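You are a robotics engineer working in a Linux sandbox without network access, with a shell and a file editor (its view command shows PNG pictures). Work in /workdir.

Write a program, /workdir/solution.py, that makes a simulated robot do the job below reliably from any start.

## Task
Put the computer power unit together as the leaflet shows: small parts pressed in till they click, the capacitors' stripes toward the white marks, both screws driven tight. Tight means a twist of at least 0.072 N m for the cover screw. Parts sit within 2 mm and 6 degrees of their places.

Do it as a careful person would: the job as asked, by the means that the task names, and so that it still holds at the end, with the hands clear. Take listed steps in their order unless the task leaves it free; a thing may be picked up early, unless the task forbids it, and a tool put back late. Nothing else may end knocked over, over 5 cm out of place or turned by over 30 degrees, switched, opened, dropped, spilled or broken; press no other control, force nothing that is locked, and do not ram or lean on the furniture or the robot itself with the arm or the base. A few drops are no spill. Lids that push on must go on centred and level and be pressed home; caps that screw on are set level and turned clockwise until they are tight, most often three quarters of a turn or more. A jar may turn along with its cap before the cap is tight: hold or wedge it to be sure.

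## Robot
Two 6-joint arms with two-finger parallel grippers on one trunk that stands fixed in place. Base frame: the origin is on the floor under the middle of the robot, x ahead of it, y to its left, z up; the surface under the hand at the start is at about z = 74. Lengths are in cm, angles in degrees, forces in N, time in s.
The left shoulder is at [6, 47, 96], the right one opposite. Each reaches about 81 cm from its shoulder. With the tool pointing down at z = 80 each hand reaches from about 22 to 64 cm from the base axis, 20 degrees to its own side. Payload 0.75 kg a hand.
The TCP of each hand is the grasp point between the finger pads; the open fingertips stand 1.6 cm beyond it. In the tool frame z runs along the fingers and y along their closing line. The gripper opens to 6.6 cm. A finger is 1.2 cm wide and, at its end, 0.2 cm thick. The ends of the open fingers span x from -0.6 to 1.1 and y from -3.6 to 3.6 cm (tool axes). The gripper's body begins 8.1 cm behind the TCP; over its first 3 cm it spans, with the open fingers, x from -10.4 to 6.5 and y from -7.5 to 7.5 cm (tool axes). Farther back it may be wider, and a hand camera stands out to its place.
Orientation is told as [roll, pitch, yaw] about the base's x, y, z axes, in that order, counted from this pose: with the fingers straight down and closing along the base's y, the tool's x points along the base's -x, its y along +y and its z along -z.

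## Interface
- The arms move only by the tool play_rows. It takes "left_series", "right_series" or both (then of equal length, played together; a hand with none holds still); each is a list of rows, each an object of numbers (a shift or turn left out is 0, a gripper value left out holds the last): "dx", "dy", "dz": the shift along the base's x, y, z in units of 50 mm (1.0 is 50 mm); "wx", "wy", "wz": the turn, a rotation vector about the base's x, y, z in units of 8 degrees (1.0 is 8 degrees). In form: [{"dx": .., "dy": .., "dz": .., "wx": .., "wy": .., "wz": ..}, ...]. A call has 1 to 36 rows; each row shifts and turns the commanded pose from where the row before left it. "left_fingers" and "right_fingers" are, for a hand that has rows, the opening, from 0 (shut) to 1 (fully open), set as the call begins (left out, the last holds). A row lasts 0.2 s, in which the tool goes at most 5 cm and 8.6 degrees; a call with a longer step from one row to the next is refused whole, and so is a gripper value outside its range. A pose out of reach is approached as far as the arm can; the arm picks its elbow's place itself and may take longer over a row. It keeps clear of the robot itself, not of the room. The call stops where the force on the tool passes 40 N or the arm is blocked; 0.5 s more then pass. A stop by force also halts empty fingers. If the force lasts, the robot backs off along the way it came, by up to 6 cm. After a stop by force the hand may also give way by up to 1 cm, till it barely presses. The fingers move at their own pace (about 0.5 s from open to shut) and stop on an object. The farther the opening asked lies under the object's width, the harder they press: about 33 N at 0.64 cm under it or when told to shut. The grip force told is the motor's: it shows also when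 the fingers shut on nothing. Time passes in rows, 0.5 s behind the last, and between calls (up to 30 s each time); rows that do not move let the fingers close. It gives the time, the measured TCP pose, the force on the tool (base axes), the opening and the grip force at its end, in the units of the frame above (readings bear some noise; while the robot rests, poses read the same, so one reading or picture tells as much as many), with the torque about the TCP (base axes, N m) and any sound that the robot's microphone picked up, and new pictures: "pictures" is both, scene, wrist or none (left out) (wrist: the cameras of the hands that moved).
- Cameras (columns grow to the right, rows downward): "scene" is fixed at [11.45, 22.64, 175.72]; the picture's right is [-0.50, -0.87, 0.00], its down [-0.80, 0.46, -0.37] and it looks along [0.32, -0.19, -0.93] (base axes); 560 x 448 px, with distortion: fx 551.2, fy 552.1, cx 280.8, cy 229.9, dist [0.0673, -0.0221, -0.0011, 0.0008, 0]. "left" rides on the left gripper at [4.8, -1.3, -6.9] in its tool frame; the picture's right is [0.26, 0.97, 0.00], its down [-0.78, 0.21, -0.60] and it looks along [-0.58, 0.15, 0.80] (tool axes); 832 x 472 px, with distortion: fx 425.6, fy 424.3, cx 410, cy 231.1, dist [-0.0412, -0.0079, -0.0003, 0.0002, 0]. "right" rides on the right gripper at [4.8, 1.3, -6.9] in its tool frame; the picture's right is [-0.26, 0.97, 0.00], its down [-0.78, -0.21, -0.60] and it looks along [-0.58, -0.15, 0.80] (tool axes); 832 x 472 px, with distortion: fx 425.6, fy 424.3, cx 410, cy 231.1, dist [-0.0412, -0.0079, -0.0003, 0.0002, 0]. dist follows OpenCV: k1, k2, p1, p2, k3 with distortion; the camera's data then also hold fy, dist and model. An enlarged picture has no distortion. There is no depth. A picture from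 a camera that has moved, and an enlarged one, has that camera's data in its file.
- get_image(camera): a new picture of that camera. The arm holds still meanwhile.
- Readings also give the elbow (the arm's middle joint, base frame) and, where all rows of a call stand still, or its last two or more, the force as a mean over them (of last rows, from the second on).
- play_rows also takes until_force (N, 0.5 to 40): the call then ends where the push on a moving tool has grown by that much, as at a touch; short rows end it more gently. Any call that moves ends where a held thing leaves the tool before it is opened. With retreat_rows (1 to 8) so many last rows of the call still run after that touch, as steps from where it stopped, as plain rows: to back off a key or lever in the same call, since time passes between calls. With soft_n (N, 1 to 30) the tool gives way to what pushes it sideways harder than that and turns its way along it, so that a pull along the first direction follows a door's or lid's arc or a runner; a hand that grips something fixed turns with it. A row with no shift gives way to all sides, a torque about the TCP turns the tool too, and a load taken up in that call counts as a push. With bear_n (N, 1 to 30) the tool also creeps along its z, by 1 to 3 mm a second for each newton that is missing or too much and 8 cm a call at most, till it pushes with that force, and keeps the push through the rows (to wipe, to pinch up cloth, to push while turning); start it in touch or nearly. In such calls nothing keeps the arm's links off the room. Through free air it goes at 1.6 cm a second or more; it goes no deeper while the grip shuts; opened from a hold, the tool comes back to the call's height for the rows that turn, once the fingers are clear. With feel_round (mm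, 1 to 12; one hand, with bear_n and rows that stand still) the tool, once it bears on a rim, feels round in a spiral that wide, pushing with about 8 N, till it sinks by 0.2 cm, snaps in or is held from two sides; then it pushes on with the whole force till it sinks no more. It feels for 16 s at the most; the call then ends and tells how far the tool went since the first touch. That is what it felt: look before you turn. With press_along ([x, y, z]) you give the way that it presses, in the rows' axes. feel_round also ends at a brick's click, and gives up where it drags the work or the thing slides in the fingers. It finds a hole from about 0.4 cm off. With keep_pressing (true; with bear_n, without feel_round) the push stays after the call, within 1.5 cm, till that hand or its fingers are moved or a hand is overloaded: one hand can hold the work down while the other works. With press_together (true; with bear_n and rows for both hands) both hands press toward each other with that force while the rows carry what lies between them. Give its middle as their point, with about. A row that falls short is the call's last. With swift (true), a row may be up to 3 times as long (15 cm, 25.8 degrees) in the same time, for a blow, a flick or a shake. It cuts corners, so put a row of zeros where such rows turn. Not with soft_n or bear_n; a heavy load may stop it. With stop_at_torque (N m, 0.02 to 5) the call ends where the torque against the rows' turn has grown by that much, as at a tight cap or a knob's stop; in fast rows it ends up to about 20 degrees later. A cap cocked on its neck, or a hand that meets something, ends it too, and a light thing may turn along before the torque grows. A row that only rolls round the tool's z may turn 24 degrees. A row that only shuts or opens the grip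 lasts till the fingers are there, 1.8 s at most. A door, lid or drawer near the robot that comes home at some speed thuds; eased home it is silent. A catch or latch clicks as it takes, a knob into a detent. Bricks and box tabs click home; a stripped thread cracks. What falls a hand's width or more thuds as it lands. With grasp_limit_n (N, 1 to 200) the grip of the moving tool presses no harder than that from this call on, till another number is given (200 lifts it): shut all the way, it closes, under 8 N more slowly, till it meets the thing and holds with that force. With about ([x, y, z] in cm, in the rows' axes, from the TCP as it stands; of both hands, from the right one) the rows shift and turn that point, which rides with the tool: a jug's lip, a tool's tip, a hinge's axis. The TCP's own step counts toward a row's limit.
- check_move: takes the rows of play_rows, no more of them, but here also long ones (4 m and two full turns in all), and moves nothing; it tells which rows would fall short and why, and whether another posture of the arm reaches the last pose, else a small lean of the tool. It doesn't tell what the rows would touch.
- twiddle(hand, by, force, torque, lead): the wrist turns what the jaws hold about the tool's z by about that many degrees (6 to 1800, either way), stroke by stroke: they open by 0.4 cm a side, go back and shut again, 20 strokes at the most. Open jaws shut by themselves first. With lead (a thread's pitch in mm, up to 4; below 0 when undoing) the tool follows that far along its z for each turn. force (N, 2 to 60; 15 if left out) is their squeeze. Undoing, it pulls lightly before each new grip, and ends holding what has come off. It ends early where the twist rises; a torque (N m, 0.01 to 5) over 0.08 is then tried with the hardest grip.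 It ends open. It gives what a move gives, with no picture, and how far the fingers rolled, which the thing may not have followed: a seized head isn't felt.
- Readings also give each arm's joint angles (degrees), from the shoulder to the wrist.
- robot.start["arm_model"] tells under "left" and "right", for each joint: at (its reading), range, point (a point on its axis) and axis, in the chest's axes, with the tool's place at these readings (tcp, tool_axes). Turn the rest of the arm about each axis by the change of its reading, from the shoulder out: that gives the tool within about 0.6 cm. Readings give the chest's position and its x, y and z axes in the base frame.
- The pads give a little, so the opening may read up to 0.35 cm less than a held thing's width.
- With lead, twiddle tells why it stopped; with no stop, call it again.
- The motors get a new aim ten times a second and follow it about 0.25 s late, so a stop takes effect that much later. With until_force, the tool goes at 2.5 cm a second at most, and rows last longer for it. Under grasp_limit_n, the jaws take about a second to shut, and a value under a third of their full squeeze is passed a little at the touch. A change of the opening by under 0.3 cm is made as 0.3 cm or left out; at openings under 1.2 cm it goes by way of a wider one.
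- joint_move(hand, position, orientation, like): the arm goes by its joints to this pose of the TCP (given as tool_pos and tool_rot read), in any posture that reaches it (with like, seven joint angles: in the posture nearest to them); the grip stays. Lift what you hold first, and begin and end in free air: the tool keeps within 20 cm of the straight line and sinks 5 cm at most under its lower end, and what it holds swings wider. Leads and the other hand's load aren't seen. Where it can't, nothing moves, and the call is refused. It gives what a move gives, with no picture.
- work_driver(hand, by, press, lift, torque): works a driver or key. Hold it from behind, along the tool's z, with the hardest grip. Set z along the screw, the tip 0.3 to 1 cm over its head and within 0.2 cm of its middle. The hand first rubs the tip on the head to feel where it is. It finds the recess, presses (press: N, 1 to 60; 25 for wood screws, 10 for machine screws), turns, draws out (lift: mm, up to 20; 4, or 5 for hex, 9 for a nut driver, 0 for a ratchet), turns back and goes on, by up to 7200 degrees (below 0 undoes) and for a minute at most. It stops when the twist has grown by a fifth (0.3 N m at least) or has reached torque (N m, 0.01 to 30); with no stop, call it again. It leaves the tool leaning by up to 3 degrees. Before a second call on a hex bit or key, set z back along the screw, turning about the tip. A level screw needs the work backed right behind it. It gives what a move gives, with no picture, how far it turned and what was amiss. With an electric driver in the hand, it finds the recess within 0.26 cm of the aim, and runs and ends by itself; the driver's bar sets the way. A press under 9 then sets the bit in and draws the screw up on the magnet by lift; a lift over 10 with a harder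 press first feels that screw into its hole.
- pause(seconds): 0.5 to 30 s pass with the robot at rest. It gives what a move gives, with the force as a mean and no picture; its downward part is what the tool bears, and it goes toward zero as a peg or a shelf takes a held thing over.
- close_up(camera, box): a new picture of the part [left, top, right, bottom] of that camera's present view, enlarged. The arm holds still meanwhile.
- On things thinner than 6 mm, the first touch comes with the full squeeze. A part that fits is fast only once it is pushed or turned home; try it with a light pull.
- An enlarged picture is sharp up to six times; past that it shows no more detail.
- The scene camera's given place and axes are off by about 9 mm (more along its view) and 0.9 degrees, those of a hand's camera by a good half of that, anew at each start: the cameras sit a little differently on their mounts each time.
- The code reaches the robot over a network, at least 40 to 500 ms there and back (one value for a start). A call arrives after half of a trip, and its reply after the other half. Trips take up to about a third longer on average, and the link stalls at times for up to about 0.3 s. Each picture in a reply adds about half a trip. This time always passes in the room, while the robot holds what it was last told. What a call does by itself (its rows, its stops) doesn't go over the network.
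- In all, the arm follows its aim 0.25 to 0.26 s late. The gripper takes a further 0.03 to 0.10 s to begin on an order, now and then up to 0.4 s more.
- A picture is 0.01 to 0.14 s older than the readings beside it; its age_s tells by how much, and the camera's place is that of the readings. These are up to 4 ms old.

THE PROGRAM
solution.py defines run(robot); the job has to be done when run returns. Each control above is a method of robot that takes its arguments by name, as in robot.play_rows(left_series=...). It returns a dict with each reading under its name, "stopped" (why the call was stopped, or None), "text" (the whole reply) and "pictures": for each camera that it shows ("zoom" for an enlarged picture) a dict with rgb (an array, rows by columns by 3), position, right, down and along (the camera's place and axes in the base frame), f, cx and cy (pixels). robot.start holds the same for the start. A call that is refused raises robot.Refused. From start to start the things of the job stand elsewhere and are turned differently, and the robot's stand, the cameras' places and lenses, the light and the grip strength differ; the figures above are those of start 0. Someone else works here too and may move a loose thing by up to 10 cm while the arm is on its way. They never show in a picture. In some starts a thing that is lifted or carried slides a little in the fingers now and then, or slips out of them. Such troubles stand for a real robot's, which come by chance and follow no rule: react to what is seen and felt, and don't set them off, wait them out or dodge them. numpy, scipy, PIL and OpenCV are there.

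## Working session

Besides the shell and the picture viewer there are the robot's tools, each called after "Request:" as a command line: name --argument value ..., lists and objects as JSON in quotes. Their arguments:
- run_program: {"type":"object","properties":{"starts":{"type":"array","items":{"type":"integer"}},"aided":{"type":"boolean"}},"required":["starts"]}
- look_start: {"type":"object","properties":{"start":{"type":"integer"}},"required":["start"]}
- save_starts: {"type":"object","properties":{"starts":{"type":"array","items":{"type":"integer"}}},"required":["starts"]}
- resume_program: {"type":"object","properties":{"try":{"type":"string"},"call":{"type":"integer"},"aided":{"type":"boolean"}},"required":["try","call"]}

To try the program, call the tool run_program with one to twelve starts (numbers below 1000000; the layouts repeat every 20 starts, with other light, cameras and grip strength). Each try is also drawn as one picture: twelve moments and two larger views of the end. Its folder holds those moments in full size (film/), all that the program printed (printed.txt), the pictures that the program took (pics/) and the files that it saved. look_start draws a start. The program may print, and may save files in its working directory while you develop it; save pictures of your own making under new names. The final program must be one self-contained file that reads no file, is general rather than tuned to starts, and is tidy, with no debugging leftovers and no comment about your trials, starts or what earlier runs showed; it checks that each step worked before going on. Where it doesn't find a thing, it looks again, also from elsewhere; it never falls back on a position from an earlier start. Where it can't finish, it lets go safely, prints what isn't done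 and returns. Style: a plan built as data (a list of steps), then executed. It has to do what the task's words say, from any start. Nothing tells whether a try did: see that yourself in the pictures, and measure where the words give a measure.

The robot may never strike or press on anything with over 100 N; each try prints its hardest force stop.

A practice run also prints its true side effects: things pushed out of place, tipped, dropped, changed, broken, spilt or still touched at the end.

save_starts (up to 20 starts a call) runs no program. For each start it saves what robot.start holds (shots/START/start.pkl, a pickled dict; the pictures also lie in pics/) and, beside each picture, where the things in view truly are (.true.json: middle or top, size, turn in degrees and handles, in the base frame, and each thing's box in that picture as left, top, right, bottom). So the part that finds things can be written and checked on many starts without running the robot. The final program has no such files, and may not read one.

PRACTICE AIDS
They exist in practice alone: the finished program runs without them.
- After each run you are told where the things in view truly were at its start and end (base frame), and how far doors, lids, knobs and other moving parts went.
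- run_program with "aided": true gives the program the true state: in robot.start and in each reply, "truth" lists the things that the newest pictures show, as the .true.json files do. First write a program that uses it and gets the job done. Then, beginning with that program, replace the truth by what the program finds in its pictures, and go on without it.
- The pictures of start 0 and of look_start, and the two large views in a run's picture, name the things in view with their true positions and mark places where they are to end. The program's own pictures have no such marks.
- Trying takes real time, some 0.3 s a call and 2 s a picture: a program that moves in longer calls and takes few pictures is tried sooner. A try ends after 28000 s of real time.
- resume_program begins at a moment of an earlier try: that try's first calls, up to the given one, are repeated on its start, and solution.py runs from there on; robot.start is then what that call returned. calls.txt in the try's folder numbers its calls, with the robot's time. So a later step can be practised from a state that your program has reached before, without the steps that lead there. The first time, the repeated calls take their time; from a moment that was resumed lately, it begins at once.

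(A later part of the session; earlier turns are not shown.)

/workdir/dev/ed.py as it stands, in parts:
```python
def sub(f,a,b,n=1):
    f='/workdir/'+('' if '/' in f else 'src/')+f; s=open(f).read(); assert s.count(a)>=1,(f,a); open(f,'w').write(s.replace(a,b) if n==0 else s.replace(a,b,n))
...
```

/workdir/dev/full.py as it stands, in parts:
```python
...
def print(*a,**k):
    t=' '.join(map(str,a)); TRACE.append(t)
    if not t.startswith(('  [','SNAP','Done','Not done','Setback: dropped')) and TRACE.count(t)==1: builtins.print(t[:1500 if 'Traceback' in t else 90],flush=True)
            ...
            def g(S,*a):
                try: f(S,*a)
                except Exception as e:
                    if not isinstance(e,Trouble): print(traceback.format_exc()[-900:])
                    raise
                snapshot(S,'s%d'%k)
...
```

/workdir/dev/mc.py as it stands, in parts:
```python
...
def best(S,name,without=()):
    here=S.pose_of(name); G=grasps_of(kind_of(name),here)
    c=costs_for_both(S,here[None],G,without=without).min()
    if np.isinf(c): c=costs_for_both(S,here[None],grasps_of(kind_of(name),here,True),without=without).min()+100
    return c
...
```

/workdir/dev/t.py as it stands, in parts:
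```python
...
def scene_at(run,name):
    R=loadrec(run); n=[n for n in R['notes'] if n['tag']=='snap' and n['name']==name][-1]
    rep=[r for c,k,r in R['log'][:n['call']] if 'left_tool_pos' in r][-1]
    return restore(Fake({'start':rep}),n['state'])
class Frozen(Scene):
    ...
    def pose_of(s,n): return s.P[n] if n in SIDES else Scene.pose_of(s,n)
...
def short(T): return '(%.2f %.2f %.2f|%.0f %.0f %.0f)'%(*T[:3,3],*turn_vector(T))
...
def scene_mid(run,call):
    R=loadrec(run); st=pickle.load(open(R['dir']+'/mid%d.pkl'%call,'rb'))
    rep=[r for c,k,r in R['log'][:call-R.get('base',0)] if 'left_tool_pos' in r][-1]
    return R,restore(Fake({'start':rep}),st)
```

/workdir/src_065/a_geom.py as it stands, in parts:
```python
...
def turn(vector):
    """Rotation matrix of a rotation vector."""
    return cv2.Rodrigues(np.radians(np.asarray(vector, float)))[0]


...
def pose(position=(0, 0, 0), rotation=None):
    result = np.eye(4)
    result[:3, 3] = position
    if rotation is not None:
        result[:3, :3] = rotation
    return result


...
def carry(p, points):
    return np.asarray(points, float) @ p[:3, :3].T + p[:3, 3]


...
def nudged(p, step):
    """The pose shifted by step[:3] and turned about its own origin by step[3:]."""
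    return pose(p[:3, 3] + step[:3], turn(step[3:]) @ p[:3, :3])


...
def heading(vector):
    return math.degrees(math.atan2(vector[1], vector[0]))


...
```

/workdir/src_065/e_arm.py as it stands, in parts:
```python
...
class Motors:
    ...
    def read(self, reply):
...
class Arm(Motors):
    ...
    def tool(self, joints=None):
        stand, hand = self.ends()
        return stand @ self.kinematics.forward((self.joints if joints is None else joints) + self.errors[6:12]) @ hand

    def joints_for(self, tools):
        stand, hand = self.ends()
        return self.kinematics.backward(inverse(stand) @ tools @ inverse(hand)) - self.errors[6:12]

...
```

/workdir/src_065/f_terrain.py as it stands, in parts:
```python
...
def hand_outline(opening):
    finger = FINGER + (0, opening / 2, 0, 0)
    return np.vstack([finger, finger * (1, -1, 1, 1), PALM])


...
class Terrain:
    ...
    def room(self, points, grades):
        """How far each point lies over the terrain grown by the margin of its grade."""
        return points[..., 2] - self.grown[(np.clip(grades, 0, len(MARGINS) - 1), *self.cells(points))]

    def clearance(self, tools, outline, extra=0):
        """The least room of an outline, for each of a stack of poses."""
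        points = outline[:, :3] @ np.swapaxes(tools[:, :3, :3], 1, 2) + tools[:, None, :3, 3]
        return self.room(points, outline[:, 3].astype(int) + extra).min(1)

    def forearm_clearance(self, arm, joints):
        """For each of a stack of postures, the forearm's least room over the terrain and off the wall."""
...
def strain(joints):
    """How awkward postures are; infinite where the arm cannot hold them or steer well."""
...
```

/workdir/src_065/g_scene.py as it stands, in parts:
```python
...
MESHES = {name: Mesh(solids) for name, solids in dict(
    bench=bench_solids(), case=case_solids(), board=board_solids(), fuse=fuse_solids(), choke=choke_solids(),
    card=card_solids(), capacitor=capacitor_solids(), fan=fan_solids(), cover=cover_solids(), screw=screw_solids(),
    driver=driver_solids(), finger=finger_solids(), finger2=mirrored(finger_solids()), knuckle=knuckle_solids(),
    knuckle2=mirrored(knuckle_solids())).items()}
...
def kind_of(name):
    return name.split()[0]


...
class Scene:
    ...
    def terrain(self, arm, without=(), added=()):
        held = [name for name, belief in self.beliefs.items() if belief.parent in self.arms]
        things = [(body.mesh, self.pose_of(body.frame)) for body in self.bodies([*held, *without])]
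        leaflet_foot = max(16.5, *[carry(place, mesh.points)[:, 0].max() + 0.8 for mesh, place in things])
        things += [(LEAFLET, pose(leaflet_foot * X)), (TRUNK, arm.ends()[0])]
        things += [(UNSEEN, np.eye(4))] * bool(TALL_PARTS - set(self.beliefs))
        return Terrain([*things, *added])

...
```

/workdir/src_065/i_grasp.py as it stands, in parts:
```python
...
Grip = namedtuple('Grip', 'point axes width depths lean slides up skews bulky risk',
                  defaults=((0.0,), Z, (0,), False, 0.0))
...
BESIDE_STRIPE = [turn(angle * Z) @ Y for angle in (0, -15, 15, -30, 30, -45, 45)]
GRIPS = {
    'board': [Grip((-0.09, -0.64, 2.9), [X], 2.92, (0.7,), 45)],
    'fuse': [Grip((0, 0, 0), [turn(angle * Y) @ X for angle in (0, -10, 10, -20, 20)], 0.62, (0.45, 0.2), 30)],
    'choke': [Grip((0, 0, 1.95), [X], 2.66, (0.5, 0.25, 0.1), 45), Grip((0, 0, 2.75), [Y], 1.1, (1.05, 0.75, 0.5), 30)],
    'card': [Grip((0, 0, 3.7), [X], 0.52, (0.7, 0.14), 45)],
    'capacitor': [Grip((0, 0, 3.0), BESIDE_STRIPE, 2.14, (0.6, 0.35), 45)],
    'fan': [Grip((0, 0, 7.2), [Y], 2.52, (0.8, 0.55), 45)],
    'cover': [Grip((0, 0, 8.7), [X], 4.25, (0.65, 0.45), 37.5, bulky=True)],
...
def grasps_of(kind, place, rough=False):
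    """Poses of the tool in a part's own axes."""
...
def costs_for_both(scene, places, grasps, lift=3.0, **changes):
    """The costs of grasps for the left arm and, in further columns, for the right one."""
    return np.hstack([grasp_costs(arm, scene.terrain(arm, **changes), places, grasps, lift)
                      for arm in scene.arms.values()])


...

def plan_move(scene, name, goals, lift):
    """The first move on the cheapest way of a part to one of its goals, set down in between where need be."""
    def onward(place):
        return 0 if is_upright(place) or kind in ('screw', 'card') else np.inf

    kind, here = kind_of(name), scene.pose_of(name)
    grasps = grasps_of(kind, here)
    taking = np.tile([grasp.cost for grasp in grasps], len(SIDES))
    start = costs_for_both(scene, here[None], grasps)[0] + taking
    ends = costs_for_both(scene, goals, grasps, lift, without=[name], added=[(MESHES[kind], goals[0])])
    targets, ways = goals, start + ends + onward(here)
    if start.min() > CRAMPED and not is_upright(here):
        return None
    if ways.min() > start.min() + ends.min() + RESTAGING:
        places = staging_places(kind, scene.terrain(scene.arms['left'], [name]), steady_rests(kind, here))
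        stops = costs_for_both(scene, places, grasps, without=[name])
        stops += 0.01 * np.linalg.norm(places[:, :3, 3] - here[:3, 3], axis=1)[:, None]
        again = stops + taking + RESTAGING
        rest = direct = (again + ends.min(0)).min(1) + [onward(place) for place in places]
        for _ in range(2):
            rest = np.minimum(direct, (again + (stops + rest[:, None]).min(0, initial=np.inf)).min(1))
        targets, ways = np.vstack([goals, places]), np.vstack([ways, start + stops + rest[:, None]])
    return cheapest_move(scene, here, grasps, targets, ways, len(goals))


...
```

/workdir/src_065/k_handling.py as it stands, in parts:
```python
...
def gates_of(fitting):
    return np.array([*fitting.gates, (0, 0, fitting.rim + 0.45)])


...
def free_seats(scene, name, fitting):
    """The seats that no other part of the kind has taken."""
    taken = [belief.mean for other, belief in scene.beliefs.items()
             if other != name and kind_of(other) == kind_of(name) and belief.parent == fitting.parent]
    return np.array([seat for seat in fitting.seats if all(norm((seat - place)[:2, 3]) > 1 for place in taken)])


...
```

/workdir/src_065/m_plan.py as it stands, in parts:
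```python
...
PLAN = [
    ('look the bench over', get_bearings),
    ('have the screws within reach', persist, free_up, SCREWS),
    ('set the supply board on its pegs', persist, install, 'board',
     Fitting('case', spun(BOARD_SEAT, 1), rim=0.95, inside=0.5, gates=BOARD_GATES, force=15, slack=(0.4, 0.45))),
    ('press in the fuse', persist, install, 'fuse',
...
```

```bash
cd /workdir; sed -n '/def capacitor_solids/,/^def fan/p' src/c_models.py; sed -n '/def follow_stripe/,/^def [a-z_]*(.*):$/p' src/h_search.py src/d_vision.py | head -70; grep -n 'RINGS' src/c_models.py; cat > /tmp/d.py <<'E'
exec(open('/workdir/dev/t.py').read())
import glob
runs=['061_start125','061_start128','065_start129','065_start132','065_start138']
def test(label,grips):
    GRIPS['capacitor']=grips; rng=np.random.default_rng(0); res=[]; best=[]
    for run in runs:
        S=scene_at(run,'s6'); name,fitting=PLAN[7][-2:]; case=S.beliefs['case']
        for t in range(6):
            S.beliefs['case']=case._replace(mean=nudged(case.mean,rng.normal(size=6)*(0.3,0.3,0.1,0.7,0.7,1)*(t>0)))
            goals=S.pose_of(fitting.parent)@free_seats(S,name,fitting); grasps=grasps_of(kind_of(name),goals[0])
            ends=costs_for_both(S,goals,grasps,gates_of(fitting)[0][2]+1.5-fitting.drop,without=[name],added=[(MESHES[kind_of(name)],goals[0])])[0]
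            ends=ends+np.tile([g.cost for g in grasps],2)
            res.append(ends.min()); g=grasps[np.argmin(ends)%len(grasps)]; best.append('%.0f/%.0f'%((heading(g.axis)+360)%180-90,np.degrees(np.arccos(-g.tool[2,2]))))
    print(label,' '.join('%.1f'%v for v in res)); print('   ',' '.join(best),flush=True)
ax=lambda *a:[turn(angle*Z)@Y for angle in a]
test('now',GRIPS['capacitor'])
test('finer',[Grip((0,0,3.0),ax(*np.arange(-45,46,7.5)),2.14,(0.6,0.35),45)])
test('wider',[Grip((0,0,3.0),ax(*np.arange(-60,61,15)),2.14,(0.6,0.35),45)])
test('wider fine',[Grip((0,0,3.0),ax(*np.arange(-60,61,7.5)),2.14,(0.6,0.35),45)])
test('all',[Grip((0,0,3.0),ax(*np.arange(-75,91,15)),2.14,(0.6,0.35),45)])
test('shallow',[Grip((0,0,3.0),BESIDE_STRIPE,2.14,(0.6,0.35,0.15),45)])
E
export OMP_NUM_THREADS=1 OPENBLAS_NUM_THREADS=1; time python3 /tmp/d.py
```

```text
def capacitor_solids():
    profile = [(0, 0), (0.99, 0), (1.08, 0.1), (1.08, 3.89), (1.03, 3.99), (0, 3.99)]
    arc = [turn(angle * Z) @ -X for angle in np.linspace(-23.5, 23.5, 5)]
    stripe = [radius * way + z * Z for way in arc
              for radius, z in ((1.11, 0.3), (1.11, 4.03), (0.76, 0.3), (0.76, 4.03))]
    return lathe(profile, 'blue', sides=32) + dot(0, 0, 4.01, 0.79, 'silver') + hull(stripe, 'grey')


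def fan_solids():
def follow_stripe(fit, belief):
    """A fit with a capacitor turned about its axis as its stripe shows, unless that explains the pictures worse."""
    name, spin = belief.frame, np.r_[0, 0, 0, 4 * belief.mean[:3, 2]]
    place = facing_shown(fit.poses, fit.views[-1], name)
    if place is None or place[:3, 2] @ fit.poses[name][:3, 2] < 0:
        return fit
    turned = belief._replace(mean=belief.mean @ inverse(fit.poses[name]) @ place,
                             spread=belief.spread + np.outer(spin, spin))
    again = fit.supposing(turned, place).refine(5, 4)
    return again if again.support(name)[0] > fit.support(name)[0] - 0.01 else fit
# ---------------------------------------------------------------- seeing
# Things are found by drawing their meshes as a camera should see them and moving
# them until the drawn edges lie on the edges in the picture.

# A mesh that rides on the pose named frame; a blind one only hides what is behind it.
Body = namedtuple('Body', 'mesh frame offset blind', defaults=(np.eye(4), False))
# A belief that frame lies at mean, relative to parent; spread is the covariance in the parent's axes.
Belief = namedtuple('Belief', 'frame parent mean spread')

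OPPONENT = np.array([[0.3, 0.3, 0.3], [1.0, 0.0, -1.0], [0.58, -1.16, 0.58]], np.float32)
PAINT_RGB = np.array([paint[:3] for paint in PAINTS.values()], np.float32)
PAINT_SURE = np.array([paint[3] for paint in PAINTS.values()])


def tones(rgb):
7:RINGS = [(4.35, 2.67), (4.35, -0.84)]
12:SPARE_RINGS = [(-5.99, 13.96), (-5.99, 19.97)]
52:    for at in SPARE_RINGS:
91:    for x, y in RINGS:
now 3.8 2.6 2.3 4.1 3.1 4.0 4.7 inf 3.4 2.7 6.3 2.6 6.8 2.6 5.7 3.1 6.8 5.5 5.8 inf 2.9 6.4 inf 5.1 4.7 3.1 2.7 4.0 inf 4.8
    15/23 15/23 15/23 15/23 15/23 15/23 15/23 0/45 15/23 15/23 15/23 15/23 15/30 15/23 15/23 15/23 15/30 15/23 15/23 0/45 15/23 15/30 0/45 0/15 15/23 15/23 15/23 15/23 0/45 15/23
finer 3.8 2.6 2.3 4.1 3.1 4.0 4.7 7.0 3.4 2.7 6.3 2.6 6.7 2.6 5.7 3.1 6.6 5.5 5.8 11.8 2.9 3.7 7.7 4.8 4.7 3.1 2.7 4.0 6.5 4.8
    15/23 15/23 15/23 15/23 15/23 15/23 15/23 8/23 15/23 15/23 15/23 15/23 8/23 15/23 15/23 15/23 8/23 15/23 15/23 8/23 15/23 8/15 8/23 8/15 15/23 15/23 15/23 15/23 8/23 15/23
wider 3.8 2.6 2.3 4.1 3.1 3.4 2.6 inf 3.4 2.7 2.4 2.6 2.0 2.3 3.0 2.3 2.2 1.9 2.8 7.0 2.9 2.5 9.1 2.5 2.8 3.1 2.7 2.5 inf 4.8
    15/23 15/23 15/23 15/23 15/23 60/30 60/30 -60/45 15/23 15/23 60/30 15/23 60/30 60/30 60/23 60/30 60/30 60/30 60/30 60/30 15/23 60/30 60/30 60/30 60/30 15/23 15/23 60/30 -60/45 15/23
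wider fine 3.8 2.6 2.3 4.1 3.1 3.4 2.6 7.0 3.4 2.7 2.4 2.6 2.0 2.3 3.0 2.3 2.2 1.9 2.8 6.7 2.9 2.5 7.4 2.5 2.8 3.1 2.7 2.5 6.5 4.8
    15/23 15/23 15/23 15/23 15/23 60/30 60/30 8/23 15/23 15/23 60/30 15/23 60/30 60/30 60/23 60/30 60/30 60/30 60/30 52/30 15/23 60/30 52/30 60/30 60/30 15/23 15/23 60/30 8/23 15/23
all 2.6 2.0 1.7 2.5 2.2 2.3 2.3 5.0 2.6 2.0 1.9 2.1 1.4 2.3 2.1 2.2 2.2 1.9 2.8 7.0 2.9 1.8 6.4 1.9 2.8 3.1 2.2 2.5 5.8 2.9
    -75/15 -75/15 -75/15 -75/15 -75/15 -75/15 75/30 -75/15 -75/15 -75/15 75/30 -75/15 75/30 60/30 75/30 -75/15 60/30 60/30 60/30 60/30 15/23 -75/15 -90/23 -75/15 60/30 15/23 -75/15 60/30 -75/23 -75/15
shallow 2.7 2.6 2.3 2.8 2.7 2.8 2.8 3.0 2.7 2.6 2.8 2.6 2.9 2.6 2.7 2.7 2.9 2.9 2.8 3.2 2.6 2.6 3.0 2.6 2.7 2.6 2.5 2.6 2.9 2.8
    15/30 15/23 15/23 15/30 15/30 15/30 15/30 15/30 15/30 15/30 15/30 15/30 15/30 15/30 15/30 15/30 15/30 15/30 15/30 15/38 15/30 15/30 15/30 15/30 15/30 15/30 15/30 15/30 15/30 15/30
real	0m29.717s
user	0m28.782s
sys	0m0.243s
```

```bash
cd /workdir; cat > /tmp/e.py <<'E'
exec(open('/workdir/dev/t.py').read())
import glob
rng=np.random.default_rng(1)
for run,k in [('061_start125',10),('056_start105',10),('065_start132',10),('065_start132',8),('065_start138',10),('065_start137',10)]:
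    S=scene_at(run,'s%d'%(k-1)); name,fitting=PLAN[k][-2:]; case=S.beliefs['case']; out=[]
    for t in range(12):
        p=rng.normal(size=6)*(0.15,0.15,0.05,0.5,0.5,0.7)*(t>0)
        S.beliefs['case']=case._replace(mean=nudged(case.mean,p))
        goals=pose(fitting.drop*Z)@S.pose_of(fitting.parent)@free_seats(S,name,fitting); grasps=grasps_of(kind_of(name),goals[0]); lift=gates_of(fitting)[0][2]+1.5-fitting.drop
        ends=costs_for_both(S,goals,grasps,lift,without=[name],added=[(MESHES[kind_of(name)],goals[0])])
        out.append('%.1f'%ends.min())
        if ends.min()>4:
            print('   ',run,name,short(S.pose_of('case')))
            for a in S.arms.values():
                tools=goals[0]@np.array([g.tool for g in grasps]); j=a.joints_for(tools); st=strain(j); st2=strain(a.joints_for(tools+lift*np.outer(np.r_[Z,0],(0,0,0,1))))
                T=S.terrain(a,without=[name],added=[(MESHES[kind_of(name)],goals[0])]); ok=np.isfinite(st+st2)
                o=hand_outline(min(grasps[0].span+0.7,6.6))
                if ok.any():
                    c=T.clearance(tools[ok],o,-1); idx=np.flatnonzero(ok)
                    for kk in np.argsort(-c)[:1]:
                        i=idx[kk]; pts=carry(tools[i],o[:,:3]); r=T.room(pts,o[:,3].astype(int)-1); w=np.argmin(r)
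                        print('      ',a.side,ok.sum(),'%.2f'%c[kk],short(tools[i]),'%.1f'%(st[i]+st2[i]),o[w],pts[w],T.forearm_clearance(a,j[i][None]))
    print(run,name,short(case.mean),' '.join(out),flush=True)
E
export OMP_NUM_THREADS=1 OPENBLAS_NUM_THREADS=1; time python3 /tmp/e.py; sed -n '/^def fan_solids/,/^def screw/p' src/c_models.py
```

```text
061_start125 cover (0.99 0.04 0.04|0 -0 0) 0.8 0.8 0.8 0.8 0.7 0.7 0.8 0.8 0.8 0.8 0.7 0.8
    056_start105 cover (1.21 -0.21 -0.11|0 1 -1)
       left 8 -0.01 (1.41 0.04 10.47|111 111 -31) 0.3 [0.8  2.64 1.6  0.  ] [ 4.01 -0.08  8.63] [12.55]
       right 8 -0.01 (1.40 -1.11 10.16|-111 -109 -29) 0.3 [-0.2   2.64  1.6   0.  ] [ 4.01 -0.5   8.63] [13.5]
056_start105 cover (0.98 0.02 0.02|0 -0 0) 0.8 0.8 0.8 0.8 0.8 0.8 0.8 0.8 inf 0.7 0.8 0.7
    065_start132 cover (0.87 0.08 0.03|0 1 0)
       left 8 -0.05 (1.11 0.32 10.61|111 112 -31) 0.3 [0.8  2.64 1.6  0.  ] [3.7  0.24 8.76] [13.32]
       right 8 -0.05 (1.11 -0.31 10.60|-110 111 31) 0.6 [ 0.8  -2.64  1.6   0.  ] [ 3.7  -0.18  8.76] [13.54]
    065_start132 cover (1.04 0.07 -0.05|1 1 -1)
       left 8 -0.11 (1.18 0.11 10.53|112 111 -29) 0.7 [0.8  2.64 1.6  0.  ] [3.79 0.01 8.71] [13.43]
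       right 10 -0.09 (1.16 -0.92 10.31|-115 -113 -24) 6.9 [-0.2   2.64  1.6   0.  ] [ 3.78 -0.49  8.73] [12.82]
065_start132 cover (0.97 0.05 -0.00|0 0 -0) 0.8 0.8 0.8 inf 0.8 0.8 inf 0.8 0.8 0.8 0.7 0.8
065_start132 fan (1.01 0.01 -0.00|0 -0 -0) 0.3 0.3 0.3 0.3 0.4 0.3 0.3 0.3 0.3 1.3 0.4 0.3
065_start138 cover (0.97 0.03 0.01|-0 0 -0) 0.8 1.8 0.8 0.8 0.8 0.6 0.8 0.8 0.7 0.8 0.7 0.8
065_start137 cover (0.94 0.02 0.02|-0 -0 -0) 0.6 2.3 0.6 0.6 0.7 0.6 0.6 0.6 0.6 0.6 0.6 0.8
def fan_solids():
    outline = [(sx * (3.61 + 0.38 * np.cos(a)), y, 4.02 + sz * (3.61 + 0.38 * np.sin(a)))
               for sx in (-1, 1) for sz in (-1, 1) for a in np.linspace(0, np.pi / 2, 5) for y in (-1.26, 1.26)]
    return hull(outline, 'black') + placed(dot(0, 0, 1.31, 1.26, 'orange'), (0, 0, 4.09), -90 * X)


def cover_solids():
    solids = placed(box((-7.19, 7.19), (-7.81, 7.81), (-0.15, 0), 'slate') + twice(dot(*SCREW_HOLE, 0.01, 0.3, 'hole')),
                    (0, 0, 7.76))
    side = box((7.09, 7.21), (-7.5, 7.5), (0, 7.7), 'slate')
    side += patch([(7.25, -5.03, 1.45), (7.25, 5.03, 1.45), (7.25, 5.03, 6.48), (7.25, -5.03, 6.48)], 'label')
    for y in np.linspace(-3.26, 3.26, 12):
        solids += sheet_at((-1.46, 1.46), (y - 0.13, y + 0.13), 9.26, 'slit')
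    return solids + twice(side) + rounded_box((-2.08, 2.08), (-4.16, 4.16), (7.6, 9.25), 0.15, 'slate')


def screw_solids():
real	0m8.555s
user	0m8.280s
sys	0m0.156s
```

```bash
cd /workdir; cat > /tmp/ed1.py <<'E'
exec(open('/workdir/dev/ed.py').read())
sub('i_grasp.py',"""    'capacitor': [Grip((0, 0, 3.0), BESIDE_STRIPE, 2.14, (0.6, 0.35), 45)],
""","""    'capacitor': [Grip((0, 0, 3.0), BESIDE_STRIPE, 2.14, (0.6, 0.35), 45),
                  Grip((0, 0, 3.2), BESIDE_STRIPE, 2.14, (0.35,), 45, risk=2.0)],
""")
sub('i_grasp.py',"""    ends = costs_for_both(scene, goals, grasps, lift, without=[name], added=[(MESHES[kind], goals[0])])
""","""    ends = end_costs(scene, name, goals, grasps, lift)
""")
sub('i_grasp.py',"""def plan_move(scene""","""def end_costs(scene, name, goals, grasps, lift):
    \"\"\"The costs of grasps on a part at its goals; where none has the usual room, a little less has to do.\"\"\"
    for shortage in (0.0, 0.25):
        costs = costs_for_both(scene, pose(shortage * Z) @ goals, grasps, lift,
                               without=[name], added=[(MESHES[kind_of(name)], goals[0])])
        if np.isfinite(costs).any():
            break
    return costs


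def plan_move(scene""")
E
python3 /tmp/ed1.py; python3 dev/mk.py 065_start129 m484:7 7; cat > /tmp/f.py <<'E'
exec(open('/workdir/dev/t.py').read())
R,S=scene_mid('065_start129',484)
for a in S.arms.values(): a.may_reach=lambda j:True; a.set_opening=lambda *k:None
name='capacitor 2'; fitting=PLAN[7][-1]
goals=S.pose_of('board')@free_seats(S,name,fitting)
m=plan_move(S,name,goals,gates_of(fitting)[0][2]+1.5)
print(m.arm.side,m.final,short(m.target),short(m.grasp.tool),m.grasp.point,m.grasp.cost)
E
export OMP_NUM_THREADS=1 OPENBLAS_NUM_THREADS=1; python3 /tmp/f.py; grep -n 'Setback' -B6 -A3 runs/065_start138/trace.txt | cut -c1-210 | sed -n '12,60p'
```

```text
resume at call 484
left True (5.25 3.33 1.28|-0 -1 -0) (-0.85 -0.23 4.13|-169 -22 -45) [0.  0.  3.2] 2.0
370-  [739 t1238] look rwz reg 0.90/4 cover 0.81/582 (0.16 -0.48 9.82|1 1 179) ray [-0.09  0.01 -1.  ] pic 215
371-  [742 t1244] trim left [-0.01 -0.03  0.15  0.2   0.03  0.12]
372-  [743 t1244] look rz reg 0.91/10 cover 0.81/287 (-0.14 -0.03 8.86|0 0 180) ray [-0.08  0.02 -1.  ] pic 216
373-  [753 t1258] trim left [-0.04 -0.16 -0.18 -0.06  0.41 -0.21]
374-  [754 t1263] PLAY right False: stopped in row 20 (right hand): the held thing left the tool; the commanded pose is now the measured one
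375-  [757 t1268] trim left [ 0.07 -0.06 -0.09  0.08 -0.37 -0.34]
376:Setback: the cover has slipped.
377-  [758 t1269] FORGET cover
378-  [760 t1273] travel right (-0.94 -5.42 34.07|-104 -115 -48) q [ 39  25  57  23  68 122] cpu 0.1
379-  [762 t1273] look rwz reg 0.33/2130 pic 218
--
507-  [1026 t2030] travel right (-7.96 -41.45 15.69|-79 -138 -17) q [ -1  11 109  20  74  52] cpu 0.1
508-  [1027 t2030] look rw reg 0.87/52 pic 283
509-  [1030 t2043] travel left (16.31 48.63 15.52|159 55 23) q [  -3   36   68    5   58 -148] cpu 0.2
510-  [1031 t2043] look lw reg 0.69/284 pic 284
511-  [1034 t2058] travel right (16.17 -35.88 14.95|129 108 14) q [ 14  42  58  -8  67 118] cpu 0.2
512-  [1035 t2058] look rw reg 0.90/92 pic 285
513:Setback: the cover is not to be found.
514-  [1037 t2063] travel right (-0.63 -5.27 34.44|-104 -114 -49) q [ 39  26  56  23  68 123] cpu 0.1
515-  [1039 t2063] look rwz reg 0.33/2152 pic 287
516-  [1041 t2069] travel right (-13.08 -2.53 29.76|-2 167 22) q [59 22 63 -4 76 60] cpu 0.1
--
643-  [1302 t2820] travel right (-8.03 -41.46 15.86|-79 -137 -17) q [ -1  11 109  20  74  52] cpu 0.2
644-  [1303 t2820] look rw reg 0.87/56 pic 352
645-  [1306 t2833] travel left (16.35 48.66 15.58|159 56 23) q [  -3   36   68    5   58 -147] cpu 0.2
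646-  [1307 t2833] look lw reg 0.69/286 pic 353
647-  [1310 t2848] travel right (16.28 -35.82 14.87|129 108 13) q [ 14  42  57  -8  68 118] cpu 0.2
648-  [1311 t2848] look rw reg 0.91/89 pic 354
649:Setback: the cover is not to be found.
650-  [1313 t2854] travel right (-0.59 -5.28 34.15|-105 -114 -49) q [ 39  26  56  22  67 123] cpu 0.1
651-  [1315 t2854] look rwz reg 0.31/2249 pic 356
652-  [1317 t2860] travel right (-13.11 -2.67 30.05|-2 167 22) q [59 22 62 -3 77 59] cpu 0.1
--
779-  [1579 t3617] travel right (-8.25 -41.53 15.72|-79 -137 -17) q [ -1  11 109  20  75  52] cpu 0.2
780-  [1580 t3617] look rw reg 0.87/53 pic 421
781-  [1583 t3630] travel left (16.13 48.68 15.35|159 55 23) q [  -3   36   69    5   57 -148] cpu 0.2
782-  [1584 t3630] look lw reg 0.68/282 pic 422
783-  [1587 t3645] travel right (16.16 -35.89 14.74|129 108 13) q [ 14  42  58  -8  67 118] cpu 0.2
784-  [1588 t3645] look rw reg 0.90/92 pic 423
785:Setback: the cover is not to be found.
786-  [1590 t3651] travel right (-0.58 -5.44 34.16|-105 -114 -49) q [ 39  25  57  23  67 123] cpu 0.1
787-  [1592 t3651] look rwz reg 0.32/2212 pic 425
788-  [1594 t3657] travel right (-13.13 -2.40 30.14|-2 168 22) q [59 23 61 -3 78 59] cpu 0.1
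--
1023-  [2177 t4662] lower left [-0.07 -0.03 -0.18 -0.18  0.2  -0.7 ] F [-8.4 -6.6  2.2]
1024-  [2180 t4672] turned 105
1025-  [2181 t4672] look rz reg 0.85/475 pic 553
1026-  [2185 t4678] trim left [-0.02  0.01  0.2   0.34  0.05  0.03]
1027-  [2186 t4680] lower left [-0.02 -0.03 -0.21  0.24  0.25 -0.48] F [-2.5 -2.   1.4]
```

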